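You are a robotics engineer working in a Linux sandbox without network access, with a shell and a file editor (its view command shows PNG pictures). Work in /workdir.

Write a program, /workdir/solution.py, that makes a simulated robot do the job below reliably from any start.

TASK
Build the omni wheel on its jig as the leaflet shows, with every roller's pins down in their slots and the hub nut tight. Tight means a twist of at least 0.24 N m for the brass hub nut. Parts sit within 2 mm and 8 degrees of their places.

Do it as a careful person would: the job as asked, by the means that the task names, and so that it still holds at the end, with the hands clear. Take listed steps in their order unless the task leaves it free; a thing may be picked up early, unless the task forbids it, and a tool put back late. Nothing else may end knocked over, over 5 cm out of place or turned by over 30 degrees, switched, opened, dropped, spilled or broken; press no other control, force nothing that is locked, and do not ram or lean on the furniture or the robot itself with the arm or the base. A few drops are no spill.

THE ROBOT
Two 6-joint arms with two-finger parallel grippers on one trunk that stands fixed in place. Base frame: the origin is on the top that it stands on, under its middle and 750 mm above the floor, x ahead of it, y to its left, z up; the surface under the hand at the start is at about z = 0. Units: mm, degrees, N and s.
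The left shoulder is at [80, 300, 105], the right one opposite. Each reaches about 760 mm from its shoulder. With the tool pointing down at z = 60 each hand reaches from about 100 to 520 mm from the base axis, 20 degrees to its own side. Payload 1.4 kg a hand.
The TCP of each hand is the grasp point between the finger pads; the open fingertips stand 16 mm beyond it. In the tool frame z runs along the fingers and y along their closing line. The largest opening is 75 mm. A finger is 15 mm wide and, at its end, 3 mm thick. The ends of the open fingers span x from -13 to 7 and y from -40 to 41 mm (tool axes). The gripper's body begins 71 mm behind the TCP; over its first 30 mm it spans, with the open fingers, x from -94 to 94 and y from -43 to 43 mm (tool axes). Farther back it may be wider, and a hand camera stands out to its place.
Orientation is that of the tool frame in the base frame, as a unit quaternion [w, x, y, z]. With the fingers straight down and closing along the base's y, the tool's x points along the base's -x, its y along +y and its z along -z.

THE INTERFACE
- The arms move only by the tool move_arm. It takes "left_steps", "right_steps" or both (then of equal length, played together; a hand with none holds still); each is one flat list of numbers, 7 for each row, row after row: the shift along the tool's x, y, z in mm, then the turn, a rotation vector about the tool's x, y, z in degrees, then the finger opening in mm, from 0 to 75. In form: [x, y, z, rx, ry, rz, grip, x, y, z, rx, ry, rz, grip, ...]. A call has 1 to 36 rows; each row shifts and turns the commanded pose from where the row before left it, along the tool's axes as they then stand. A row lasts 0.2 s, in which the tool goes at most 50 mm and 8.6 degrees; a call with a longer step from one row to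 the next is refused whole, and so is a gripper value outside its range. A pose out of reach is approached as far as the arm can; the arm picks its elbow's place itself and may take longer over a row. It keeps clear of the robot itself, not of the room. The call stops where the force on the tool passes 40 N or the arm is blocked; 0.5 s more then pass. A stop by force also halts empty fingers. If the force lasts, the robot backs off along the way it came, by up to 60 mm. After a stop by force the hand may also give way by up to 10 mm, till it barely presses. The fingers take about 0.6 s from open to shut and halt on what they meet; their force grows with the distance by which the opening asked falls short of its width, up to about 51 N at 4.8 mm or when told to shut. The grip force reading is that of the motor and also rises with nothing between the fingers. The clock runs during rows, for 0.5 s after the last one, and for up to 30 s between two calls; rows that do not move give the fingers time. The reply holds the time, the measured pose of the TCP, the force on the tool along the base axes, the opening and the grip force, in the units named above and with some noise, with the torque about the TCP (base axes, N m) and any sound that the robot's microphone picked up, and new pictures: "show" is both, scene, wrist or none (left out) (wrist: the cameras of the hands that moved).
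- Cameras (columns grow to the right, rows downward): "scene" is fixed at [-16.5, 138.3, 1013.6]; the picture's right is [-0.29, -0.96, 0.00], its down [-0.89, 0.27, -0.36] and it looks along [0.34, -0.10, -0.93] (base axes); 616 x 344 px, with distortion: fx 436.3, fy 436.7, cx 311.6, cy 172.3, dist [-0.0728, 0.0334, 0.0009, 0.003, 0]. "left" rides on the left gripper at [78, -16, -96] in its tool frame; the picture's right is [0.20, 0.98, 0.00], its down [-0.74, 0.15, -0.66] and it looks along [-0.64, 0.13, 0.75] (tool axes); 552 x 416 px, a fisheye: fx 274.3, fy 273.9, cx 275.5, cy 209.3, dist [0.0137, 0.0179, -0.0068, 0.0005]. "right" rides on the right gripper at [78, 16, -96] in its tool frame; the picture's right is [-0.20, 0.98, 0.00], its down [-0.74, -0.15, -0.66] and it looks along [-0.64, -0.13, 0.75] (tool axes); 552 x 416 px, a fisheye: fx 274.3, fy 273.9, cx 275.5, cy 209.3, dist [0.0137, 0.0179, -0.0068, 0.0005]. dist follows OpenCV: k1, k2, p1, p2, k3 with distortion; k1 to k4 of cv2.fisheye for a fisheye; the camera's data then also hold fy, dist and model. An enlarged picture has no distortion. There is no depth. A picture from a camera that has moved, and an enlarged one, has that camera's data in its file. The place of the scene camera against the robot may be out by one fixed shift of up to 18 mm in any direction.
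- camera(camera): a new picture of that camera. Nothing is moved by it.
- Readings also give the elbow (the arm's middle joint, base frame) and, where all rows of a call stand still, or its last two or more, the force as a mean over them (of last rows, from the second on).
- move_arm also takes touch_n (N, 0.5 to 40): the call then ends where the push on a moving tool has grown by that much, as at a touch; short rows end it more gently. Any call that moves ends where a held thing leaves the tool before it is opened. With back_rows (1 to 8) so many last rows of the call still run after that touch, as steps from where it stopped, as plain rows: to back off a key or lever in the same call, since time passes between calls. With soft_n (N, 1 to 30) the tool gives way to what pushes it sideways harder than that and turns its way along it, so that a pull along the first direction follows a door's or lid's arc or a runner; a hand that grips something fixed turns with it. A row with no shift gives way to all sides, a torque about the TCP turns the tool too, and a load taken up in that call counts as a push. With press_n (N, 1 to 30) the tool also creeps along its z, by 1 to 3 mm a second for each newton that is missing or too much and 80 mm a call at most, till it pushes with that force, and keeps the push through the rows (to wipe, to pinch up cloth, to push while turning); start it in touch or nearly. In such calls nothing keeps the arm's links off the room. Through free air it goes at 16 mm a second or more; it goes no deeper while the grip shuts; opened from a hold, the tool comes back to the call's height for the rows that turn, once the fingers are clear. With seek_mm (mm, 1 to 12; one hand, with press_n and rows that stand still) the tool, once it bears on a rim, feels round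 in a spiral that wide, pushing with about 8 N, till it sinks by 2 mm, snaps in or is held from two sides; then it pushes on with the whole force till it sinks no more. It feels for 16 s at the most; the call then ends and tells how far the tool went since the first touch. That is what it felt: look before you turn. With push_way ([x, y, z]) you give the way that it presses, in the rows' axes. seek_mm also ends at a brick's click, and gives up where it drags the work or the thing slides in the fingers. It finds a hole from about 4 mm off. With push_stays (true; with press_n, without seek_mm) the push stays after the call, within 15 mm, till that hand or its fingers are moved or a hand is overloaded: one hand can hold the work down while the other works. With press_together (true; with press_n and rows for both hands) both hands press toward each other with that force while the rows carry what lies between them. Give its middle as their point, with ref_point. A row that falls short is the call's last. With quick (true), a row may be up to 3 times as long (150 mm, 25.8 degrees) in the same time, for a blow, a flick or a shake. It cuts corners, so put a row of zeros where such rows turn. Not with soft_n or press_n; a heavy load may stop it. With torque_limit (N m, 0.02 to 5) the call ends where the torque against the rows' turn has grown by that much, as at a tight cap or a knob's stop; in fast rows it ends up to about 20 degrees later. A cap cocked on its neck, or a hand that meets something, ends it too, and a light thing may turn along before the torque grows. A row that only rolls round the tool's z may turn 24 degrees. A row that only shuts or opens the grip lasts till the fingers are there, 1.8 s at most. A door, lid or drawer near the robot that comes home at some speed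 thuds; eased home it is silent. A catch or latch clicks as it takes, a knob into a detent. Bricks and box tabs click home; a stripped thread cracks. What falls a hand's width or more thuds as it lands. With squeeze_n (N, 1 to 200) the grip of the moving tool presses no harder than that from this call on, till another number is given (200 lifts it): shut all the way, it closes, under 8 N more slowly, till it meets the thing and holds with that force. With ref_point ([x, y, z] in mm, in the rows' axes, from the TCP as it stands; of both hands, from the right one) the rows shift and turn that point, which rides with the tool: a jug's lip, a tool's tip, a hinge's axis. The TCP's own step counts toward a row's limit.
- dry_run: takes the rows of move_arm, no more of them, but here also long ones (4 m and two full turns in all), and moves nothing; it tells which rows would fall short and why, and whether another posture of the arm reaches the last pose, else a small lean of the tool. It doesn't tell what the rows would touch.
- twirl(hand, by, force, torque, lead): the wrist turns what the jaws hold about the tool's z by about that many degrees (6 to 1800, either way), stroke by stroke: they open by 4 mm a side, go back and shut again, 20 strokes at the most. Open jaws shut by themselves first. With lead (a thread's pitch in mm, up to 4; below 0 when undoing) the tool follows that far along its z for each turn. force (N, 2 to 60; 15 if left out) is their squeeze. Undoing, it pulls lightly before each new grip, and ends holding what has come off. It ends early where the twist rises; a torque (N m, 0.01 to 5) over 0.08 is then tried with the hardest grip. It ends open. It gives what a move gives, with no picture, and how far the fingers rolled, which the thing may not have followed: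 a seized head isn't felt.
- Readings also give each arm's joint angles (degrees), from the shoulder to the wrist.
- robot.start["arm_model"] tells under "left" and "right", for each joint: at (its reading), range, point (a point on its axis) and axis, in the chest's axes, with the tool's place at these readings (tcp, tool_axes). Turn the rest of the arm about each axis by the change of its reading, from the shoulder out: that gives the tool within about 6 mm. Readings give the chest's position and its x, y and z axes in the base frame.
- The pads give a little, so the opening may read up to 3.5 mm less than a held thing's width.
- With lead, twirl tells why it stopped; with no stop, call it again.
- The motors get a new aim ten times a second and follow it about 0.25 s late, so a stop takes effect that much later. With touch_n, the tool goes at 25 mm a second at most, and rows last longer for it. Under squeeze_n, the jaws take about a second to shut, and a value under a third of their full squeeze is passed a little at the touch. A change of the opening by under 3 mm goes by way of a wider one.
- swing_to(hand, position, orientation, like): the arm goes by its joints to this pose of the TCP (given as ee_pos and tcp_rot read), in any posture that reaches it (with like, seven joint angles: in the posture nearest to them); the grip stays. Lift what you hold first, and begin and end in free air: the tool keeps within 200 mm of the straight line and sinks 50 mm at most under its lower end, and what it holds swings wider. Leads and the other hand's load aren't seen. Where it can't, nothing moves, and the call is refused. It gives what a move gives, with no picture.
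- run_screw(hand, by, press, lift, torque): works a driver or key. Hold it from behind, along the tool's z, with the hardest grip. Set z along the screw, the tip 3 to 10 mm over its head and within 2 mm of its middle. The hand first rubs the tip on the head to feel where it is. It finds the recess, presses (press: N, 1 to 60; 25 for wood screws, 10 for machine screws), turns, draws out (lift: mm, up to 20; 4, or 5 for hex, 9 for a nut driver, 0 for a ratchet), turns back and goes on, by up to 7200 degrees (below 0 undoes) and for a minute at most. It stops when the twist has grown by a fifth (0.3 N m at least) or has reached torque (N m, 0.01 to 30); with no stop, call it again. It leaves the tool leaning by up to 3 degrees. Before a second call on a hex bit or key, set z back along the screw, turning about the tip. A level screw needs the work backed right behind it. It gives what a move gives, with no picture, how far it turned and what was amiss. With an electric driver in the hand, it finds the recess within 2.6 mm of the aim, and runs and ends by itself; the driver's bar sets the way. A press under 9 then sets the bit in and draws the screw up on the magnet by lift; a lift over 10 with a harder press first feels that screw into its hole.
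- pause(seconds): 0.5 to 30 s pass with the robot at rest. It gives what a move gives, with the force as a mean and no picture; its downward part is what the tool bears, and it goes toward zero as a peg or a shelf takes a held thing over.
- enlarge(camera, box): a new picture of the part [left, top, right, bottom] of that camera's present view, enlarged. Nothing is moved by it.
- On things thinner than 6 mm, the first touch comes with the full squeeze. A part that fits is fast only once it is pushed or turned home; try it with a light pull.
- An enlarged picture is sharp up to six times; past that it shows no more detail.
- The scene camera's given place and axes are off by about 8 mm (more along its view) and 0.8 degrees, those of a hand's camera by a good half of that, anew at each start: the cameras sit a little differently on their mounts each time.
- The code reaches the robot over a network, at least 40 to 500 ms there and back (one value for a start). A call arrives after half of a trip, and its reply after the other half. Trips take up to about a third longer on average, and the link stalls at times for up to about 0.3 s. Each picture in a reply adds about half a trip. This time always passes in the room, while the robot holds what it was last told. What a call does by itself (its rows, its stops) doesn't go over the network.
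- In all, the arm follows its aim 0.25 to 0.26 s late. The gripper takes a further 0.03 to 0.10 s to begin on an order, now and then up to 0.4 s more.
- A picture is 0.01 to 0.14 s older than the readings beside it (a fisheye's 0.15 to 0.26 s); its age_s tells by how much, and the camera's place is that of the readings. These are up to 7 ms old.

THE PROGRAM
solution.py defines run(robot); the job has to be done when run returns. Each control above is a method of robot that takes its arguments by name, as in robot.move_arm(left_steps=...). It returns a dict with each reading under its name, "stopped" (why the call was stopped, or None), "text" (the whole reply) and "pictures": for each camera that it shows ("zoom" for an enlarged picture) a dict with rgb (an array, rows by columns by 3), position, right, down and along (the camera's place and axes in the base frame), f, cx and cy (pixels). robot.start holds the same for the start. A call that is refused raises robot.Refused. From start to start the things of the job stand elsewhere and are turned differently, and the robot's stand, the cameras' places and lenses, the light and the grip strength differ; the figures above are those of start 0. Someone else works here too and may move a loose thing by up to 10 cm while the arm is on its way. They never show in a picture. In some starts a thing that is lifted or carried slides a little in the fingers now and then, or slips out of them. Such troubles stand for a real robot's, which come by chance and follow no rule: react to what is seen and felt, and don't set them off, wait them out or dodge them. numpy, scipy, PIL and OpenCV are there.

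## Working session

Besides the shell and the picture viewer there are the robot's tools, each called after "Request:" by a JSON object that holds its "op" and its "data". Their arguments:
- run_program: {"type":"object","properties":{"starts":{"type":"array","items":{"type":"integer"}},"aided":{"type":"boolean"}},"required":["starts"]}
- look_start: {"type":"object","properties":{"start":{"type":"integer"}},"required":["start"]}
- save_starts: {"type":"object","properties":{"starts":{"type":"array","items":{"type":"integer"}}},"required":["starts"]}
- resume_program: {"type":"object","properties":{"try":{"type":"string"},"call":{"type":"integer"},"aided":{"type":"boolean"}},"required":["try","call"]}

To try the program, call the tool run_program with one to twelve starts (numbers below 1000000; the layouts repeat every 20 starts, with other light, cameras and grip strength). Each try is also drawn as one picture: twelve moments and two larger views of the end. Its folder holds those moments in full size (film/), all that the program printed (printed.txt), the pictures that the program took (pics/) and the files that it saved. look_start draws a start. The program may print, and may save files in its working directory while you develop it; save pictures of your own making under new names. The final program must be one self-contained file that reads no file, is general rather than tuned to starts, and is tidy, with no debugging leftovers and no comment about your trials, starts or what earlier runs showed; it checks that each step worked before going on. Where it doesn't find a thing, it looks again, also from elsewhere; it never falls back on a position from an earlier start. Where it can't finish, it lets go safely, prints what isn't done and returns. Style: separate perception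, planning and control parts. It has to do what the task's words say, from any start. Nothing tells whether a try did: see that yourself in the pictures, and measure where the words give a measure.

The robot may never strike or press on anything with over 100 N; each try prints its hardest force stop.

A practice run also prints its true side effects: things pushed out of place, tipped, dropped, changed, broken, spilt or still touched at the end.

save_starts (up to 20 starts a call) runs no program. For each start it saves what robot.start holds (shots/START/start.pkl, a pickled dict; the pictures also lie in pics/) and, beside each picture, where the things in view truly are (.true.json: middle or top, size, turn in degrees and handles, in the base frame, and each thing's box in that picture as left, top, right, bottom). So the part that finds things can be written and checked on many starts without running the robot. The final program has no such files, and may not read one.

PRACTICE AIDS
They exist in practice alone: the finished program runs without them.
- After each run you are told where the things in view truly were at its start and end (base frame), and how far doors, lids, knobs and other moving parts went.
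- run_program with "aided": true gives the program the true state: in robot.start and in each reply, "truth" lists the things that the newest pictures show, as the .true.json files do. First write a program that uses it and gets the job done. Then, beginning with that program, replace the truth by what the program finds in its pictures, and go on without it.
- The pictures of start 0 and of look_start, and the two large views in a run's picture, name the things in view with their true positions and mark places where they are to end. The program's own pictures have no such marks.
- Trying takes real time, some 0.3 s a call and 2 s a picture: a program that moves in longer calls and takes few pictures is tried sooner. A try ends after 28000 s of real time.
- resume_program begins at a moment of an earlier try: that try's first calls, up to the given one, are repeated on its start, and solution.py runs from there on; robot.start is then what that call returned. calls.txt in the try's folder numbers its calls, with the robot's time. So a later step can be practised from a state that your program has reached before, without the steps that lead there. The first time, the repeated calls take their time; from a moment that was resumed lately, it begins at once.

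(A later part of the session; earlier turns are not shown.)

```bash
cd /workdir && cat src/j_job.py src/z_dev.py src/x8.py src/g_arm.py
```

```text
# =============================================================================
# The job
# =============================================================================


class Job:
    TRIES = 8

    def __init__(self, robot):
        self.robot, self.wheel = robot, Wheel()
        self.left, self.right = (Worker(robot, side, self.wheel) for side in ("left", "right"))
        self.active = None
        self.last_places = {ROLLER: np.array([310.0, -170.0, 0.0])}

    def other(self, worker):
        return self.right if worker is self.left else self.left

    def call(self, worker):
        """Gives the bench to one hand."""
        if self.active is not worker:
            self.other(worker).park()
            self.active = worker
        if not worker.knows_fingers:
            worker.find_own_fingers()

    def attempt(self, worker, shape, seat, after_trouble):
        self.call(worker)
        seen = None
        if worker.eye.held is not None:
            self.last_places[shape] = worker.set_down()
        elif after_trouble and worker.eye.wheel_seen and shape in worker.vacated:
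            seen = worker.inspect(shape, seat)
            if worker.sits(shape, seat, seen):
                return
        if shape is HUB and not worker.eye.practised:
            hub = worker.study(NAMES[HUB], HUB, worker.find(HUB), (0, TRAY_FLOOR))
            self.last_places[HUB] = hub.pose[:3, 3]
        if seen is None:
            if after_trouble or worker.eye.wheel_seen is None:
                worker.find_wheel()
            seen = worker.find(shape, self.last_places.get(shape))
            self.last_places[shape] = seen.pose[:3, 3]
        worker.take(shape, seen, seat)
        worker.install(seat)

    def fit(self, worker, shape, slot=None):
        seat = roller_seat(*slot) if shape is ROLLER else pose([0, 0, SEATS[shape]])
        for count in range(self.TRIES):
            try:
                self.attempt(worker, shape, seat, count > 0)
            except (Trouble, self.robot.Refused) as trouble:
                dbg('TROUBLE')
                print(f"trying again: {trouble}")
                if isinstance(trouble, Missing) and self.wheel.parts and worker.eye.held is None:
                    worker = self.other(worker)
            else:
                self.wheel.add(shape, slot)
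                return
        raise Trouble(f"gave up on {NAMES[shape]}")

    def fit_rollers(self, layer):
        """The right hand, on the rollers' side, fills all slots but those that it reaches badly."""
        def for_left(slot):
            left, right = (roller_strain(worker.kin, self.wheel.place, roller_seat(*slot))
                           for worker in (self.left, self.right))
            return right > left + 14

        slots = {(layer, k): for_left((layer, k)) for k in range(6)}
        for slot in sorted(slots, key=slots.get, reverse=True):
            self.fit(self.left if slots[slot] else self.right, ROLLER, slot)

    def build(self):
        self.fit(self.left, HUB)
        self.fit_rollers(0)
        self.fit(self.left, MIDDLE)
        self.fit_rollers(1)
        self.fit(self.left, COVER)
        self.fit(self.left, NUT)

    def undone(self):
        left = [NAMES[part] for part in SEATS if part not in self.wheel.parts]
        missing = 12 - len(self.wheel.rollers)
        return left + [f"{missing} of the rollers"] * bool(missing)

    def clear_hands(self):
        for worker in (self.left, self.right):
            try:
                if worker.eye.held is not None:
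                    worker.set_down()
                if worker is self.active:
                    worker.park()
            except (Trouble, self.robot.Refused) as trouble:
                print(f"the {worker.arm.side} hand isn't clear: {trouble}")


def run(robot):
    job = Job(robot)
    try:
        job.build()
        print("The wheel is built and its nut is tight.")
    except Trouble as trouble:
        print(f"Stopped: {trouble}. Not done: {', '.join(job.undone())}.")
    finally:
        job.clear_hands()


# ---- dev harness
import pickle as _pk, traceback as _tb
np.set_printoptions(precision=2, suppress=True, linewidth=170)
_run = run
class _Rec:
    def __init__(s, r): s._r = r; s.log = []; s.start = r.start; s.Refused = r.Refused; s.n = 0; s.t = 0; s.truth = r.start.get('truth')
    def __getattr__(s, name):
        def f(**k):
            try: r = getattr(s._r, name)(**k)
            except s.Refused as e: s.log.append((name, k, str(e))); raise
            c = dict(r); c['pictures'] = {n: {a: b for a, b in p.items() if a != 'rgb'} for n, p in r['pictures'].items()}
            s.log.append((name, k, c)); s.t = r.get('t', s.t)
            if r['pictures']: s.n += 1; s.truth = r.get('truth')
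            extra = [l for l in r['text'].split('\n') if not l.startswith(('t:', 'left', 'right', 'chest', 'taken')) and 'times;' not in l]
            if extra: print('   !!', len(s.log), name, extra)
            return r
        return f
def dbg(*a): print(f'[c{len(_R.log)} p{_R.n} t{_R.t:.0f}]', *[round(float(x), 2) if isinstance(x, (float, np.floating)) else x for x in a])
_N = []
def note(kind, arm, eye, **k):
    _N.append(dict(k, kind=kind, call=len(_R.log), n=_R.n, side=arm.side, q=arm.q, width=arm.width, mount=arm.kin.mount, cam=arm.kin.camera(arm.q), cast=arm.cast, state=arm.kin.state[:18].copy(),
        held=NAMES.get(eye.held), hold=eye.hold, parts=[NAMES[p] for p in eye.wheel.parts], rollers=list(eye.wheel.rollers), wheel=eye.wheel_seen and eye.wheel_seen.pose))
def run(robot):
    global _R
    _R = _Rec(robot)
    try: _run(_R)
    except Exception: print(_tb.format_exc())
    finally:
        if 'replay' not in robot.start: _pk.dump(({k: v for k, v in robot.start.items() if k != 'pictures'}, _R.log, _N), open('rec.pkl', 'wb'))
        print(' ' * 3000)
Job.TRIES=3;Job.fit_rollers=lambda s,l:None
# =============================================================================
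# Control: one arm
# =============================================================================


class Trouble(Exception):
    """A step didn't work; it may be tried again."""


class Missing(Trouble):
    """This hand doesn't find the part or doesn't reach it; the other may."""


class Arm:
    """Drives an arm by its joints, whose friction makes each trail its aim by a learnt angle."""

    RUN_UP = np.array([2.0, 4.8, 3.4, -3.2, 3.0, 3.0])  # every precise stop is made from this side
    USUAL_LAG = {1: np.array([0.4, 0.9, 0.8, 0.8, 0.7, 0.7]),
                 -1: np.array([-0.4, -1.3, -0.7, -0.8, -0.7, -0.7])}
    EASE = (0.7, 1.1, 1.1, 0.8, 0.55, 0.36, 0.22, 0.12, 0.05, 0)

    def __init__(self, robot, side):
        self.robot, self.side = robot, side
        self.chain = Chain(robot.start["arm_model"][side], np.array(robot.start["chest position"]))
        self.lag = dict(self.USUAL_LAG)
        self.stops_here = 0
        self._read(robot.pause(seconds=0.5))
        self.grip = float(np.clip(self.width, 0, 75))
        self.wide = View(robot.camera(camera=side)["pictures"][side])
        self.kin = Kinematics(self.chain, inv(self.chain.tool(self.q)) @ self.wide.read)
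        self.finger_margin, self.cast = 10.0, colour_cast(self.wide)
        self.reset_aim()

    # --- readings

    def _read(self, reply):
        self.reply = reply
        q = np.array(reply[self.side + "_joint angles"])[JOINTS]
        J = self.chain.rates(q)[:3]  # the position has finer digits than the angles
        miss = reply[self.side + "_ee_pos"] - self.chain.tool(q)[:3, 3]
        self.q = q + J.T @ np.linalg.solve(J @ J.T + 16 * np.eye(3), miss)
        self.width = reply[self.side + "_grip_width"]

    @property
    def twist(self):
        """How hard, in N m, the tool is held back from turning clockwise."""
        return self.reply[self.side + "_moment"][2]

    @property
    def tool(self):
        return self.kin.tool(self.q)

    def _view(self, picture):
        view = View(picture)
        view.pose, view.cast = self.kin.camera(self.q), self.cast
        view.hidden = hand_mask(view, self.kin.mount, self.width, self.finger_margin)
        return view

    def picture(self):
        return self._view(self.robot.camera(camera=self.side)["pictures"][self.side])

    def enlarged(self, points):
        """A picture that just takes in these points of the room."""
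        X = apply(inv(self.kin.camera(self.q)), points)
        xy = np.clip(X[:, :2] / np.maximum(X[:, 2:], 20), -1.1, 1.1)
        xs, ys = np.linspace(xy.min(0), xy.max(0), 3).T
        grid = self.wide.project([[(x, y, 1) for x in xs] for y in ys])
        low = np.array([grid[:, 0, 0].max(), grid[0, :, 1].max()])
        high = np.array([grid[:, 2, 0].min(), grid[2, :, 1].min()])
        half = np.maximum((high - low) / 2, 44)
        middle = np.clip((low + high) / 2, 20, self.wide.size - 20)
        box = np.r_[np.maximum(middle - half, 0), np.minimum(middle + half, self.wide.size)]
        reply = self.robot.enlarge(camera=self.side, box=[int(v) for v in box])
        return self._view(reply["pictures"]["zoom"])

    # --- moves

    def reset_aim(self):
        """Sets the aim to where the arm is, so that steps can be reckoned from it."""
        self.aim = np.clip(self.q, self.chain.low + 0.5, self.chain.high - 0.5)
        T = self.chain.tool(self.aim)
        self._read(self.robot.swing_to(
            hand=self.side, position=T[:3, 3].tolist(), like=np.insert(self.aim, 2, 0).tolist(),
            orientation=np.roll(Rotation.from_matrix(T[:3, :3]).as_quat(), 1).tolist()))

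    def _send(self, rows, **options):
        self._read(self.robot.move_arm(**{self.side + "_steps": np.ravel(rows).tolist()}, **options))
        return self.reply["stopped"]

    def _back_out(self):
        """After a stop the aim isn't known: goes up by plain steps and sets it anew."""
        T = self.chain.tool(self.q)
        up = T[:3, :3].T @ unit(UP - 0.6 * T[:3, 2]) * np.clip(125 - T[2, 3], 0, 70) / 6
        self._send([[*up, 0, 0, 0, self.grip]] * 6)
        self.reset_aim()

    def play(self, aims, still=2, **options):
        """Sends the aim through these joint angles, a row for each unless the step is too long."""
        rows, here = [], self.chain.tool(self.aim)
        for aim in aims:
            aim = np.clip(aim, self.chain.low + 0.5, self.chain.high - 0.5)
            whole = inv(here) @ self.chain.tool(aim)
            n = 1 + int(max(norm(whole[:3, 3]) / 36, norm(rotvec(whole)) / 7.2,
                            abs(aim - self.aim).max() / 9))
            for q in np.linspace(self.aim, aim, n + 1)[1:]:
                step = inv(here) @ self.chain.tool(q)
                here = here @ step
                if norm(step[:3, 3]) > 49 or norm(rotvec(step)) > 8.5:
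                    half = pose(step[:3, 3] / 2, rot(rotvec(step) / 2))
                    rows.append([*half[:3, 3], *rotvec(half), self.grip])
                    step = inv(half) @ step
                rows.append([*step[:3, 3], *rotvec(step), self.grip])
            self.aim = aim
        rows += [[0, 0, 0, 0, 0, 0, self.grip]] * still
        for first in range(0, len(rows), 36):
            stopped = self._send(rows[first:first + 36], **options)
            if stopped:
                self._back_out()
                raise Trouble(f"the {self.side} arm stopped: {stopped}")

    def set_grip(self, opening, squeeze=None):
        self.grip = float(opening)
        self.play([], still=6 if squeeze else 2, **({"squeeze_n": squeeze} if squeeze else {}))

    def led(self, path):
        """Aims that lead each joint along the path by as much as it trails."""
        aims, last, lead = [], self.q, np.clip(self.aim - self.q, self.lag[-1], self.lag[1])
        for q in path:
            lead = np.select([q - last > 0.05, q - last < -0.05], [self.lag[1], self.lag[-1]], lead)
            aims.append(q + lead)
            last = q
        return aims

    def follow(self, path, **options):
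        self.play(self.led(path), **options)

    def settle(self, q, via=()):
        """Comes to rest at q with every joint's friction and play taken up the same way."""
        ways = np.sign(self.RUN_UP)
        aim = q + np.where(ways > 0, self.lag[1], self.lag[-1])
        self.play(self.led(via) + [aim - self.RUN_UP * k for k in self.EASE])
        dbg('    settle', self.side, len(via), self.q - q, self.aim - self.q, (self.tool - self.kin.tool(q))[:3, 3])
        if abs(self.q - q).max() > 4:
            self._back_out()
            raise Trouble(f"the {self.side} arm didn't get where it was sent")
        self.stops_here += 1
        change = self.aim - self.q - (aim - q)
        change /= max(1, abs(change).max() / 1.5) * min(self.stops_here + 1, 4)
        for way in (1, -1):  # a load shifts both lags of a lifting joint; elsewhere it's friction
            lag = self.lag[way] + change * np.where(ways == way, 1, [-1, 0.8, 0.8, 0.8, -0.5, -1])
            self.lag[way] = np.clip(lag, self.USUAL_LAG[way] - 1.5, self.USUAL_LAG[way] + 1.5)

    def swing_shoulder(self, angle, pace=0.7):
        """Raises or lowers the tool by the shoulder alone: friction holds the other joints."""
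        aim = self.aim.copy()
        aim[SHOULDER] = angle + self.lag[1 if angle > self.q[SHOULDER] else -1][SHOULDER]
        self.play(np.linspace(self.aim, aim, 2 + int(abs(aim - self.aim).max() / pace))[1:])

    def slack_aim(self):
        return self.q + (self.lag[1] + self.lag[-1]) / 2

    def relax(self, first=BASE):
        """Takes the push of that joint and the later ones off whatever the tool touches."""
        self.play([np.r_[self.aim[:first], self.slack_aim()[first:]]], still=1)

    def nudge(self, turns):
        """Turns the wrist slowly, as far as a light push takes it, while the arm keeps its aim."""
        friction = (self.lag[1] - self.lag[-1])[PITCH:] / 2
        start = self.slack_aim()[PITCH:] + friction * np.clip(turns / 0.2, -1, 1)
        self.play([np.r_[self.aim[:PITCH], wrist] for wrist in np.linspace(start, start + turns, 6)])
        self.relax(PITCH)

    def line_to(self, q, good=lambda: True, pace=18):
        """Goes straight to a precise stop, and takes a new run-up while that isn't good."""
        start = q - self.RUN_UP / 2
        far = norm((self.kin.tool(start) - self.tool)[:3, 3]) > 30
        self.settle(q, straight(self.kin, self.q, start, pace) if far else [])
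        for _ in range(6):
            if not good():
                self.settle(q)

    def rise(self):
        top = overhead(self.kin, self.q)
        if self.tool[2, 3] < TRAVEL - 8:
            path = straight(self.kin, self.q, top, 5)
            self.follow(path[:4] + path[4:-1:4] + [top], still=0)

    def travel(self, q):
        """Goes up and over to the place above q."""
        self.rise()
        top, self.stops_here = overhead(self.kin, q), 0
        self.settle(top, crossing(self.kin, self.q, top))
```

```bash
cd /workdir && cat src/h_eye.py src/f_plan.py
```

```text
# =============================================================================
# Perception: looking with a hand's camera
# =============================================================================

LEAST_SUPPORT = 0.6  # of a drawing's outline must show in an enlarged picture


class Sighting:
    """A part as a camera saw it; its pose in the room improves as the kinematics are learnt."""

    def __init__(self, arm, T):
        self.kin, self.q, self.T = arm.kin, arm.q, T

    @property
    def pose(self):
        return self.kin.camera(self.q) @ self.T


def extent(shape, T, margin):
    """Points round a part."""
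    radius = ROLLER_RADIUS if shape is ROLLER else shape.radius
    top = min(shape.top, 22) if shape is HUB else shape.top
    return apply(T, [(x, y, z) for x, y in ring(radius + margin, 12)
                     for z in (shape.bottom - margin * (shape is ROLLER), top + margin * (shape is ROLLER))])


def tilt_of(shape, T):
    tilt = np.degrees(np.arccos(np.clip(T[2, 2], -1, 1)))
    return abs(90 - tilt) if shape is ROLLER else tilt


class Eye:
    """What one hand's camera knows of the wheel and of the part in the fingers."""

    def __init__(self, arm, wheel):
        self.arm, self.wheel = arm, wheel
        self.wheel_seen = None
        self.practised = False  # whether the arm's errors have been learnt
        self.held = self.hold = None

    def screen(self, view):
        """What the held part hides."""
        if self.held is None:
            return None
        return view.silhouette(self.held, inv(self.arm.kin.mount) @ self.hold, 1 + view.f[0] / 150)

    def measure(self, shape, near, span, turns=(0,), view=None):
        """Fits a part, known to be within span mm of near, to an enlarged picture."""
        view = view or self.arm.enlarged(extent(shape, near, span + 3))
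        tilt = 0.3 if self.practised and shape in (JIG, NUT) else 5.0
        fit = locate(view, shape, level(shape, near), span, turns if shape.period else (0,),
                     self.screen(view), tilt)
        dbg('  see', NAMES.get(shape, 'wheel'), fit.support, fit.score, (view.pose @ fit.T)[:3, 3], 'd', (view.pose @ fit.T - near)[:3, 3], 'tilt', tilt_of(shape, view.pose @ fit.T), 'yaw', bearing(lengthwise(shape, view.pose @ fit.T)))
        note('see', shape=NAMES.get(shape, 'wheel'), T=fit.T, near=near, arm=self.arm, eye=self)
        if fit.support < LEAST_SUPPORT or fit.score < 50 or not right_colour(view, shape, fit.T):
            return None
        return Sighting(self.arm, fit.T)

    def learn(self, name, shape, seen, floor):
        if shape is not ROLLER and tilt_of(shape, seen.pose) < 9:
            self.arm.kin.learn(name, seen.q, seen.T, floor, shape not in (JIG, NUT))

    def candidates(self, shape):
        """Rough poses of what looks like that part in the whole of the present view."""
        view, found = self.arm.picture(), []
        for near in spot(view, shape):
            fit = locate(view, shape, near, 5, hidden=self.screen(view))
            if fit.support > 0.58 and right_colour(view, shape, fit.T):
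                found.append(view.pose @ fit.T if shape.face else near)
        return found

    def see_held(self, view):
        """Finds how the part now sits in the fingers."""
        mount = self.arm.kin.mount
        last = inv(mount) @ self.hold
        fit = best_of(polish(view, self.held, T) for T in (last, fit_shape(view, self.held, last).T))
        if fit.support < 0.7:
            for slant in (0, -10, 10, -20, 20):
                near = self.arm.tool @ pose([0, 0, 10], rot([0, slant, 0])) @ pose([0, 0, -10]) @ self.hold
                fit = max(fit, locate(view, self.held, near, 10), key=lambda f: f.support)
        dbg('  held', fit.support, fit.score, (mount @ fit.T)[:3, 3], (mount @ fit.T)[:3, 2] * 57.3, 'd', (mount @ fit.T - self.hold)[:3, 3], 'w', self.arm.width)
        note('held', shape=NAMES[self.held], T=fit.T, arm=self.arm, eye=self)
        if fit.support < 0.5:
            raise Trouble(f"{NAMES[self.held]} doesn't sit well in the fingers")
        self.hold = mount @ fit.T

    def wheel_view(self, span):
        near = self.wheel_seen.pose
        points = [extent(JIG, near, span), extent(JIG, raised(near, 42), 0)]
        if self.held is not None:
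            points.append(extent(self.held, self.arm.tool @ self.hold, 2))
        return self.arm.enlarged(np.vstack(points))

    def see_wheel(self, view, span, turns=(0,), learn=False):
        near = self.wheel_seen.pose
        seen = self.measure(self.wheel.shape, near, span, turns, view)
        if seen is None:
            raise Trouble("the wheel isn't where it was")
        if not self.wheel.parts:
            seen.T = seen.T @ spin(bearing(near[:3, 0]) - bearing(seen.pose[:3, 0]))
        if learn:
            self.learn("wheel", self.wheel.shape, seen, (0, 0))
        self.wheel_seen, self.wheel.place = seen, seen.pose

    def watch(self, span=3.0, turns=(0,), learn=False):
        """One picture of the wheel and of the held part."""
        self.feel_held()
        view = self.wheel_view(span)
        if self.held is not None:
            self.see_held(view)
        self.see_wheel(view, span, turns, learn)

    def feel_held(self):
        if self.held is not None and self.arm.width < GRIPS[self.held].width - 9:
            name, self.held = NAMES[self.held], None
            raise Trouble(f"{name} has left the fingers")

    def on_wheel(self, shape, seat):
        """Looks for a part that has been let go, in its seat or elsewhere on the wheel."""
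        wheel, view = self.wheel_seen.pose, self.wheel_view(6)
        rises = np.linspace(0, ENTRIES[shape].gates[0], 4 if shape is MIDDLE else 2)
        guesses = [raised(wheel @ seat, rise) for rise in rises]
        if not shape.face:
            taken = [wheel @ roller_seat(*slot) for slot in self.wheel.rollers if shape is ROLLER]
            guesses += [T for rise in (0, 12)
                        for T in spot_by_colour(view, shape, seat[2, 3] + rise, taken)
                        if norm((T - wheel)[:2, 3]) < RIM]
        for near in guesses:
            turns = (-4, 0, 4) if near is guesses[0] else np.arange(-30, 30, 5)
            seen = self.measure(shape, near, 5, turns, view)
            if seen and not shape.face:  # a plate leaves too little of the wheel to be seen
                view.hidden = view.hidden | view.silhouette(shape, seen.T, 1 + view.f[0] / 150)
                self.see_wheel(view, 4, (-3, 0, 3))
            if seen:
                return seen
        return None

    def peg_bearing(self):
        jig = level(JIG, self.wheel_seen.pose)
        view = self.arm.enlarged(extent(PEG, raised(jig, 8), 0))
        hidden = self.screen(view)
        starts = search_shape(view, PEG, inv(view.pose) @ jig, 3, np.arange(0, 60, 5), hidden, 0.5)
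        fit = max((fit_shape(view, PEG, T, 0.7, hidden, 0.05) for T in starts), key=lambda f: f.support)
        fit = fit_shape(view, PEG, fit.T, 0.4, hidden, 0.05)
        dbg('peg', fit.support, fit.score, wrap(bearing((view.pose @ fit.T)[:3, 0]), 60))
        return bearing((view.pose @ fit.T)[:3, 0]) if fit.support > 0.5 and fit.score > 50 else None


# =============================================================================
# Planning: grasps and ways
# =============================================================================

TRAVEL = 135.0  # height of the TCP between places
FRONT = 425.0  # on its way the TCP stays this side of the leaflet, which leans at the back
LEAFLET = 470.0  # what seems to lie farther ahead may be a picture on it
BESIDE_LEAFLET = 505.0  # what lies farther ahead is reached past the leaflet's edge
HAND = np.array([(x, side * y, z) for side in (-1, 1) for x, y, z in
                 [(-94, 50, -71), (17, 46, -62), (92, 30, -88), (-100, 45, -120), (-100, 45, -200)]])


class Grip:
    """How a part is held: its width, the opening before, the squeeze and the fingertips' level."""

    def __init__(self, width, opening, squeeze, tips):
        self.width, self.opening, self.squeeze, self.tips = width, opening, squeeze, tips


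GRIPS = {HUB: Grip(20, 52, 40, 24), MIDDLE: Grip(2 * BOSS, 66, 40, 16), COVER: Grip(2 * BOSS, 68, 30, 6.5),
         NUT: Grip(35, 52, 25, 3), ROLLER: Grip(2 * ROLLER_RADIUS, 44, 24, -4.0)}
LEANS = np.arange(-24, 25, 8)  # of the tool, round a roller that lies on the bench
SLANTS = (0, 7, -7, 14, -14, 21, -21)  # of a roller between the fingers
STROKE_STEP = 6.0  # degrees that the nut is turned in one row
PAD, TIP = -1.5, 15.0  # the middle of a fingertip, along the tool's x and z


def hold_of(shape, slant=0.0):
    """A part's pose in the tool; slant turns it about the closing line."""
    tips = GRIPS[shape].tips
    if shape is ROLLER:
        crown = [PAD + 0.17 * slant, 0, TIP + tips + 0.04 * abs(slant)]
        return pose(crown, rot([0, slant, 0]) @ DOWN) @ lying([0, 0, 0], 0)
    corner = 6.5 * np.sin(np.radians(abs(slant)))
    return (pose([PAD, 0, TIP], rot([0, slant, 0]) @ DOWN)
            @ spin(30, [-0.1 * slant, 0, -tips - corner / 2]))


def matched(shape, T, goal):
    """Of the poses that look the same as goal, the nearest to T."""
    axis = goal[:3, 2] * (1 if goal[:3, 2] @ T[:3, 2] > 0 else -1)
    R = rot(turn_between(T[:3, 2], axis)) @ T[:3, :3]
    if shape.period:
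        R = R @ rot([0, 0, wrap(bearing(R.T @ goal[:3, 0]), shape.period)])
    return pose(goal[:3, 3], R)


def tool_for(shape, hold, goal, near):
    """The tool's pose, close to near, that has the held part at goal."""
    return matched(shape, near @ hold, goal) @ inv(hold)


def strain(kin, T):
    """How awkward a pose is: near the joints' ends, the arm's full stretch or the leaflet."""
    q = kin.joints(T)
    if q is None:
        return np.inf
    room = np.minimum(q - kin.chain.low, kin.chain.high - q) / [10, 10, 26, 10, 10, 18]
    body = apply(T, HAND)
    if T[0, 3] > BESIDE_LEAFLET and T[1, 3] > 200:
        overhang = 2 * abs(wrap(bearing(-T[:3, 0]) + 3))
    else:
        overhang = max(0, (body[:, 0] - 0.36 * body[:, 2])[body[:, 1] < 390].max(initial=0) - 450) / 3
    return (60 * (np.maximum(1 - room, 0) ** 2).sum() + overhang + abs(q[ROLL]) / 40
            + max(0, 45 - body[:, 2].min()) / 2)


def easiest(kin, shape, hold, goal, leans=(0,), allowed=lambda T: True):
    """The strain and the pose of the tool that best brings the part, held like that, to goal."""
    if shape is ROLLER:
        axis = goal[:3, 2]
        level = matched(shape, lying(goal[:3, 3], bearing(axis)), goal)
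        ways = [(0.5 * abs(lean), level @ spin(lean) @ pose(R=rot([flip, 0, 0])))
                for lean in leans for flip in (0, 180)]
    else:
        start = goal if shape.period else goal @ spin(-3 - bearing(goal[:3, 0]))
        ways = [(0, start @ spin(angle)) for angle in np.arange(0, 360, shape.period or 20)]
    best = (np.inf, None)
    for cost, T in sorted(ways, key=lambda way: way[0]):
        T = T @ inv(hold)
        if cost < best[0] and allowed(T):
            best = min(best, (cost + strain(kin, T), T), key=lambda way: way[0])
    return best


def finger_skin(width, margin):
    """Points all over the fingers' outer faces, that far out from them."""
    points = []
    for side in (-1, 1):
        levels = finger_levels(width + 2 * margin, side)[:5, 1::2] + [[-margin, 0, 0], [margin, 0, 0]]
        for low, high in zip(levels, levels[1:]):
            points += [np.linspace(*row, 12) for row in np.linspace(low, high, 10)]
    return np.vstack(points)


SKIN = finger_skin(20, 1.5)
BARE_WHEELS = [draw_wheel([HUB], []), draw_wheel([HUB, MIDDLE], [])]


def plan_place(kin, shape, hold, wheel, seat):
    """The strain and the tool's pose for a seat, with the fingers clear of spokes and shaft."""
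    def clear(T):
        below = BARE_WHEELS[int(seat[2, 3] > MIDDLE_SEAT)]
        return shape is not ROLLER or not below.contains(apply(inv(wheel) @ T, SKIN)).any()

    return easiest(kin, shape, hold, wheel @ seat, np.arange(-21, 22, 3), clear)


def roller_strain(kin, wheel, seat):
    return min(abs(slant) + plan_place(kin, ROLLER, hold_of(ROLLER, slant), wheel, seat)[0]
               for slant in SLANTS)


def held_upright(hold):
    return abs(hold[0, 3] - PAD) < 5 and norm(hold[:2, 2]) < np.radians(5)


def round_axis(T, axis, angle):
    """The pose T turned clockwise about the upright through the point axis."""
    return spin(-angle, axis) @ pose(-axis) @ T


def plan_stroke(kin, axis, height):
    """Joints for the longest clockwise turn of the fingertips round an upright, at that height."""
    middle = pose(axis + height * UP, rot([0, 0, bearing(axis - kin.chain.foot)]) @ DOWN)
    runs = [[]]
    for angle in np.arange(-102, 103, STROKE_STEP):
        q = kin.joints(round_axis(middle @ pose([-PAD, 0, -TIP]), axis, angle))
        if q is not None and q[ELBOW] > 32:
            runs[-1].append(q)
        else:
            runs.append([])
    return max(runs, key=len)


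def plan_grasp(kin, shape, where, wheel, seat):
    """The hold and the tool's pose for taking a part that lies at where; None if out of reach."""
    slants = SLANTS if shape is ROLLER else (0, *range(12, 46, 3))
    best = (np.inf, None)
    for slant in slants:
        hold, cost = hold_of(shape, slant), abs(slant) if shape is ROLLER else 30 * bool(slant) + slant
        if cost < best[0]:
            more, T = easiest(kin, shape, hold, where, LEANS)
            if shape is ROLLER:
                more += plan_place(kin, shape, hold, wheel, seat)[0]
            best = min(best, (cost + more, (hold, T)), key=lambda way: way[0])
    return best[1]


def overhead(kin, q):
    """The joints at the height for travel over those of q."""
    T = kin.tool(q)
    rise = max(0.0, TRAVEL - T[2, 3])
    aside = 0.12 * rise if T[0, 3] > BESIDE_LEAFLET and T[1, 3] > 200 else 0
    for share in (1, 0.75, 0.5, 0.25):
        high = kin.joints(pose([0, aside, share * rise]) @ T, q)
        if high is not None and high[ELBOW] > 28 and high[PITCH] < kin.chain.high[PITCH] - 4:
            return kin.lifted(high, (1 - share) * rise)
    return kin.lifted(q, rise)


def straight(kin, start, end, pace):
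    """Joints that take the TCP along a line, so many mm at a time."""
    a, b = kin.tool(start)[:3, 3], kin.tool(end)[:3, 3]
    path = []
    for share in np.linspace(0, 1, 2 + int(norm(b - a) / pace))[1:]:
        q = start + share * (end - start)
        path.append(shifted(kin, q, a + share * (b - a)))
    return path


def shifted(kin, q, position):
    """The joints near q with the TCP at that position, turned as little as it can be."""
    low, high = np.minimum(q, kin.chain.low + [5, 5, 11, 5, 5, 5]), np.maximum(q, kin.chain.high - 4)
    for _ in range(5):
        J = kin.chain.rates(q) * np.array([1, 1, 1, 1.5, 1.5, 1.5])[:, None]
        miss = np.r_[position - kin.tool(q)[:3, 3], 0, 0, 0]
        step = np.linalg.solve(J.T @ J + 0.05 * np.eye(6), J.T @ miss)
        J[:, ((q <= low) & (step < 0)) | ((q >= high) & (step > 0))] = 0
        q = np.clip(q + np.linalg.solve(J.T @ J + 0.05 * np.eye(6), J.T @ miss), low, high)
    return q


def crossing(kin, start, end):
    """Joints for the way between two overhead poses, round the arm's foot."""
    path = []
    for q in np.linspace(start, end, 2 + int(np.max(abs(end - start) / [4.5, 6, 8, 7, 7, 7]))):
        x, y, z = kin.tool(q)[:3, 3]
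        path.append(shifted(kin, q, np.array([min(x, FRONT), y, max(z, TRAVEL)])))
    if norm(kin.tool(start)[:3, 3] - kin.tool(end)[:3, 3]) < 60 and abs(end - start)[ROLL] < 20:
        return straight(kin, start, end, 20)
    return straight(kin, start, path[0], 25) + path + straight(kin, path[-1], end, 20)


class Entry:
    """How a part goes in: heights over its seat, and how well it has to be lined up."""

    def __init__(self, hover, gates, caught, tolerance):
        self.hover = hover  # clear of everything
        self.gates = gates  # where the fit begins along and across the part
        self.caught = caught  # below this the fit holds it
        self.tolerance = np.array(tolerance)  # along, across and turned


ENTRIES = {HUB: Entry(16, (9, 9), 6, (0.8, 0.8, 1.2)),
           MIDDLE: Entry(50, (33.5, 33.5), 30.5, (0.8, 0.8, 0.7)),
           COVER: Entry(29, (12, 12), 9, (0.8, 0.8, 0.7)),
           NUT: Entry(15, (9, 9), 8.5, (0.5, 0.5, 180)),
           ROLLER: Entry(17, (10, 4), 1.5, (0.5, 0.9, 1.0))}


def lengthwise(shape, T):
    return T[:3, 2] if shape is ROLLER else T[:3, 0]


def entry_misses(kin, shape, hold, goal, q):
    """By how much the held part misses its gates when the shoulder lowers it from q."""
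    along = heading(bearing(lengthwise(shape, goal)))
    height = (kin.tool(q) @ hold)[2, 3] - goal[2, 3]
    misses = []
    for gate, way in zip(ENTRIES[shape].gates, (along, np.cross(UP, along))):
        T = kin.tool(kin.lifted(q, gate - height, hold[:3, 3])) @ hold
        misses.append((T - goal)[:3, 3] @ way)
    turn = wrap(bearing(lengthwise(shape, T)) - bearing(along), 60)
    return np.r_[misses, turn * (shape is not NUT)]


def wrist_turns(kin, shape, hold, goal, q, beyond):
    """The turns of the wrist that slide a part which is hung up toward its fit, and beyond."""
    T = kin.tool(q) @ hold
    along = heading(bearing(lengthwise(shape, goal)))
    shift = (goal - T)[:3, 3] * [1, 1, 0]
    way = unit(shift)
    if shape is ROLLER:  # its barrel lies on a spoke, or else its pins do
        way = along if T[2, 3] - goal[2, 3] > 6.5 else np.cross(UP, along)
        way = way * np.sign(way @ shift)
    turn = wrap(bearing(along) - bearing(lengthwise(shape, T)), 60) * (shape is not NUT)
    rates = kin.chain.rates(q)[[0, 1, 5], PITCH:]
    return np.linalg.solve(rates, np.r_[(shift + beyond * way)[:2], turn])
```

```bash
cd /workdir && cat src/e_kin.py src/d_spot.py src/d_find.py
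```

```text
# =============================================================================
# Planning: an arm's kinematics, corrected by what its camera sees
# =============================================================================

JOINTS = [0, 1, 3, 4, 5, 6]  # the readings' third joint doesn't exist on this arm
BASE, SHOULDER, ELBOW, PITCH, SWAY, ROLL = range(6)
ELBOW_STRAIGHT = 14.0


class Chain:
    """The arm as its readings have it."""

    def __init__(self, model, chest):
        self.home = np.array(model["at"])[JOINTS]
        self.points = np.array(model["point"])[JOINTS] + chest
        self.axes = unit(np.array(model["axis"])[JOINTS])
        self.low, self.high = np.array(model["range"], float)[JOINTS].T
        self.low[ELBOW] = ELBOW_STRAIGHT + 3
        axes = Rotation.from_matrix(np.array(model["tool_axes"]).T).as_matrix()
        self.home_tool = pose(np.array(model["tcp"]) + chest, axes)
        self.foot = self.points[BASE] * [1, 1, 0]

    def links(self, q):
        """The tool's pose, and a point on each joint's axis and the axis."""
        T, points, axes = np.eye(4), [], []
        for point, axis, R in zip(self.points, self.axes, rot(self.axes * (q - self.home)[:, None])):
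            points.append(apply(T, point))
            axes.append(T[:3, :3] @ axis)
            T = T @ pose(point - R @ point, R)
        return T @ self.home_tool, np.array(points), np.array(axes)

    def tool(self, q):
        return self.links(q)[0]

    def rates(self, q):
        """The tool's shift and turn for a degree of each joint."""
        T, points, axes = self.links(q)
        return np.vstack([np.radians(np.cross(axes, T[:3, 3] - points)).T, axes.T])


class Kinematics:
    """The arm as it truly stands. A Kalman filter learns its errors from parts that lie still."""

    # Joint zeros (6), sag of the three lifting joints, the stand's tilt (2) and height,
    # and the shift (3) and turn (3) of the tool with its camera.
    SPREAD = [0.3, 1.5, 1.5, 3, 2, 2, 0.5, 0.5, 0.5, 0.7, 0.7, 3, 2, 2, 2, 0.4, 0.6, 0.4]

    def __init__(self, chain, mount):
        self.chain, self.mount = chain, mount
        self.state = np.zeros(len(self.SPREAD))
        self.cover = np.diag(np.square(self.SPREAD))
        self.marks = {}

    def tool(self, q, state=None):
        x = self.state if state is None else state
        T, points, axes = self.chain.links(q)
        levers = -np.cross(axes, apply(T, [-44, 0, -150]) - points)[:, 2] / 300
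        T = self.chain.tool(q + x[:6] + np.r_[0, x[6:9], 0, 0] * levers)
        stand = pose(self.chain.foot + x[11] * UP, rot([x[9], x[10], 0])) @ pose(-self.chain.foot)
        return stand @ T @ pose(x[12:15], rot(x[15:18]))

    def camera(self, q, state=None):
        return self.tool(q, state) @ self.mount

    def joints(self, goal, near=None):
        """The readings at which the tool truly has that pose; None if it is out of reach."""
        chain = self.chain
        if near is None:
            way, side = bearing(goal[:3, 3] - chain.foot), chain.axes[BASE, 2]
            near = [side * way, 30, 80, 65, 90, side * wrap(way - bearing(-goal[:3, 0]))]
        q = np.array(near, float)
        for _ in range(16):
            T = self.tool(q)
            miss = np.r_[goal[:3, 3] - T[:3, 3], rotvec(goal[:3, :3] @ T[:3, :3].T)]
            if abs(miss).max() < 0.02:
                return q
            step = np.linalg.lstsq(chain.rates(q + self.state[:6]), miss, rcond=None)[0]
            last, q = q, np.clip(q + step * min(1, 30 / abs(step).max()), chain.low, chain.high)
            if abs(q - last).max() < 1e-3:
                break
        return None

    def lifted(self, q, height, point=(0, 0, 12)):
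        """The joints with that point of the tool raised by the shoulder alone."""
        q = np.array(q, float)
        goal = apply(self.tool(q), point)[2] + height
        for _ in range(4):
            q[SHOULDER] += (goal - apply(self.tool(q), point)[2]) / self.chain.rates(q)[2, SHOULDER]
        return q

    def _new_mark(self, name, T, floor):
        if name not in self.marks:
            self.marks[name] = len(self.state)
            self.state, self.cover = np.pad(self.state, (0, 4)), np.pad(self.cover, (0, 4))
        mark = slice(self.marks[name], self.marks[name] + 4)
        self.state[mark] = [T[0, 3], T[1, 3], np.mean(floor), bearing(T[:3, 0])]
        self.cover[mark, :] = self.cover[:, mark] = 0
        self.cover[mark, mark] = np.diag(np.square([100, 100, 0.2 + np.ptp(floor) / 2, 30]))

    def learn(self, name, q, seen, floor, spoked):
        """Takes in a level part, seen at that pose in the camera; floor bounds its foot's height."""
        noise = np.diag(np.square([0.5, 0.5, 0.5, 0.15, 0.15, 0.15] if spoked else
                                  [0.6, 0.6, 0.7, 0.6, 0.6, 1e4]))

        def misses(x):
            T, mark = self.camera(q, x) @ seen, x[self.marks[name]:]
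            turn = wrap(bearing(T[:3, 0]) - mark[3], 60)
            return np.r_[T[:3, 3] - mark[:3], np.degrees(T[:2, 2]), turn]

        for anew in (name not in self.marks, True):  # a part that doesn't agree has been moved
            if anew:
                self._new_mark(name, self.camera(q) @ seen, floor)
            x = self.state
            for _ in range(2):
                H = jacobian(misses, x)
                miss, S = misses(x) + H @ (self.state - x), H @ self.cover @ H.T + noise
                gain = self.cover @ H.T @ inv(S)
                x = self.state - gain @ miss
            if miss @ inv(S) @ miss < 30:
                self.state, self.cover = x, self.cover - gain @ S @ gain.T
                return



# =============================================================================
# Perception: finding loose parts
# =============================================================================


def colour_cast(view):
    grey = np.median(view.rgb[view.rgb.min(2) > 45], axis=0)
    return grey / grey.mean()


def colours(rgb, cast):
    """Masks of what is red, brass and blue."""
    r, g, b = np.moveaxis(rgb / cast + 4, -1, 0)
    return {ROLLER: (r > 2.0 * g) & (r > 1.8 * b) & (r > 35),
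            NUT: (g > 1.3 * b) & (r > 0.9 * g) & (r < 1.8 * g) & (g > 40),
            MIDDLE: (b > 2.1 * r) & (b > 40)}


def on_level(view, pixels, height):
    rays = view.ray(pixels) @ view.pose[:3, :3].T
    eye = view.pose[:3, 3]
    return eye + rays * ((height - eye[2]) / np.minimum(rays[..., 2:], -1e-3))


def from_above(view, image, height, cell, half):
    """The picture laid out on a level plane, what of it is in sight, and the plane's points."""
    line = np.arange(-half, half, cell)
    middle = on_level(view, view.centre, height)
    grid = middle + np.stack([*np.meshgrid(line, line), np.zeros((len(line),) * 2)], -1)
    pixels = view.project(apply(inv(view.pose), grid))
    lit = norm((pixels - view.centre) / view.f, axis=-1) < 1.08
    return sample(image, pixels), view.shows(pixels) & lit, grid


def spot_by_outline(view, shape, keep=3, cell=1.6, pad=45):
    top, shown, grid = from_above(view, view.tone, shape.face, cell, 280)
    responses = np.pad(edge_responses(top, 1.5) * shown, ((0, 0), (pad, pad), (pad, pad)))
    P, D, _ = shape.visible(np.array([0.0, 0.0, 900.0]))
    pick = np.flatnonzero((abs(P[:, 2] + 2 - shape.face) < 3) & (abs(D[:, 2]) < 0.5))
    pick = pick[::1 + len(pick) // 140]
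    n = len(top)
    best, angles = np.zeros((n, n), np.float32), np.zeros((n, n))
    for angle in np.arange(0, shape.period or 1, 4):
        R = rot([0, 0, angle])
        along = D[pick] @ R.T
        sectors = np.rint(np.arctan2(along[:, 0], -along[:, 1]) * 8 / np.pi).astype(int) % 8
        for scale in (0.93, 1.0, 1.07):
            offsets = np.rint(P[pick] @ R[:2].T * scale / cell).astype(int) + pad
            score = sum(responses[k, y:y + n, x:x + n] for k, (x, y) in zip(sectors, offsets))
            angles[score > best] = angle
            best = np.maximum(best, score)
    peaks = np.argwhere((best == cv2.dilate(best, np.ones((31, 31)))) & (best > 0.1 * len(pick)))
    peaks = sorted(map(tuple, peaks), key=lambda at: -best[at])[:keep]
    return [spin(angles[at], grid[at] - UP * (shape.face - 2)) for at in peaks]


def spot_by_colour(view, shape, height, known=()):
    """Rough poses of the rollers, or the nut, that the coloured patches would be at that height."""
    rgb = view.rgb.copy()
    for T in known:
        rgb[view.silhouette(shape, inv(view.pose) @ T, view.f[0] / 80) > 0] = 0
    top, shown, grid = from_above(view, rgb, height, 1.0, 330)
    mask = cv2.morphologyEx(np.uint8(colours(top, view.cast)[shape] & shown), cv2.MORPH_OPEN, np.ones((4, 4)))
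    count, labels, boxes, _ = cv2.connectedComponentsWithStats(mask)
    found = []
    for k in range(1, count):
        if (250 if shape is ROLLER else 450) < boxes[k, 4] < 2600:
            points = grid[labels == k]
            middle = points.mean(0)
            if shape is ROLLER:
                found.append(lying(middle, bearing(np.linalg.eigh(np.cov(points[:, :2].T))[1][:, 1])))
            else:
                found.append(pose(middle - UP * shape.top / 2))
    return sorted(found, key=lambda T: norm(T[:3, 3] - view.pose[:3, 3]))


def spot(view, shape):
    """Where in a wide picture that part may be, likeliest first."""
    if shape.face:
        return spot_by_outline(view, shape)
    return spot_by_colour(view, shape, 14 if shape is ROLLER else 9)


def right_colour(view, shape, T):
    """Tells the plates, whose outlines are alike, apart."""
    if shape not in (HUB, MIDDLE, COVER):
        return True
    mask = view.silhouette(shape, T) > view.hidden
    around = (grown(mask, 8 * view.f[0] / T[2, 3]) > view.hidden) & ~mask
    blue = colours(view.rgb[mask], view.cast)[MIDDLE].mean() > 0.3
    bright = np.median(view.rgb[mask]) > 0.7 * np.median(view.rgb[around])
    return shape is (MIDDLE if blue else COVER if bright else HUB)


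def polish(view, shape, T, hidden=None, tilt=5.0):
    """The final fit. The nut's many like edges can hold it a little off, so it is tried nearby too."""
    fit = fit_shape(view, shape, T, 1.3, hidden, tilt)
    for _ in range(2 if shape is NUT else 0):
        fit = best_of(fit_shape(view, shape, pose(depth * unit(T[:3, 3])) @ fit.T @ spin(turn), 1.0,
                                hidden, tilt) for depth in (-5, 0, 5) for turn in (-3.3, 0, 3.3))
    return fit


def locate(view, shape, near, span, turns=(0,), hidden=None, tilt=5.0):
    """Fits an upright part that is within span mm of the pose near in the room."""
    starts = search_shape(view, shape, inv(view.pose) @ near, span, turns, hidden)
    fit = best_of(fit_shape(view, shape, T, 4.0, hidden, tilt) for T in starts)
    return polish(view, shape, fit.T, hidden, tilt)

# =============================================================================
# Perception: the robot's own fingers
# =============================================================================


def hand_mask(view, mount, width, margin):
    """What the gripper hides from its camera, with a margin in mm."""
    mask = np.zeros_like(view.hidden)
    solids = [np.array([(x, y, z) for x in (-94, 17) for y in (-46, 46) for z in (-62, -90)])]
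    for side in (-1, 1):
        levels = finger_levels(width, side)
        solids += [np.vstack(pair) for pair in zip(levels, levels[1:])]
    for corners in solids:
        pixels = np.clip(view.project(apply(inv(mount), corners)), -20000, 20000)
        cv2.fillConvexPoly(mask, cv2.convexHull(np.int32(pixels)), 1)
    return grown(mask, 1 + margin * view.f[0] / 120)


def apex_point(side, width):
    return np.array([APEX[0], side * (width / 2 + APEX[1]), APEX[2]])


def find_fingertip(view, mount, side, width):
    """The ray to a fingertip, which is dark before the table; None if it isn't clear."""
    middle = apex_point(side, width)
    back = unit(np.cross((middle - mount[:3, 3]) * [1, 0, 1], [0, 1, 0]))
    s = np.arange(-16, 16, 0.1)
    grid = middle + s[:, None, None] * back + s[None, :, None] * np.array([0.0, 1.0, 0.0])
    light = sample(view.rgb, view.project(apply(inv(mount), grid))).max(2)
    black, table = np.percentile(light, [2, 65])
    for share in (0.45, 0.32, 0.22, 0.14):
        dark = np.uint8(light < black + share * (table - black))
        _, labels, boxes, _ = cv2.connectedComponentsWithStats(dark)
        for k, (_, top, _, height, _) in list(enumerate(boxes))[1:]:
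            if top > 0 and top + height == len(s) and height > 40:
                near, farther = (np.flatnonzero(labels[top + row] == k) for row in (15, 40))
                if 30 <= len(near) <= 58 and 38 <= len(farther) <= 95:
                    return unit(apply(inv(mount), grid[top, near].mean(0)))
    return None


def fit_mount(mount, sightings):
    """The camera's pose on the tool from (side, width, ray) of fingertips, and the worst miss."""
    def moved(x):
        return pose(mount[:3, 3] + x[:3], rot(x[3:]) @ mount[:3, :3])

    def misses(x):
        tips = apply(inv(moved(x)), [apex_point(side, width) for side, width, _ in sightings])
        rays = np.array([ray for _, _, ray in sightings])
        return np.r_[(tips - rays * norm(tips, axis=1)[:, None]).ravel(), 0.2 * x[3:]]

    x = np.zeros(6)
    for _ in range(4):
        x -= np.linalg.lstsq(jacobian(misses, x), misses(x), rcond=None)[0]
    return moved(x), abs(misses(x)).max()
```

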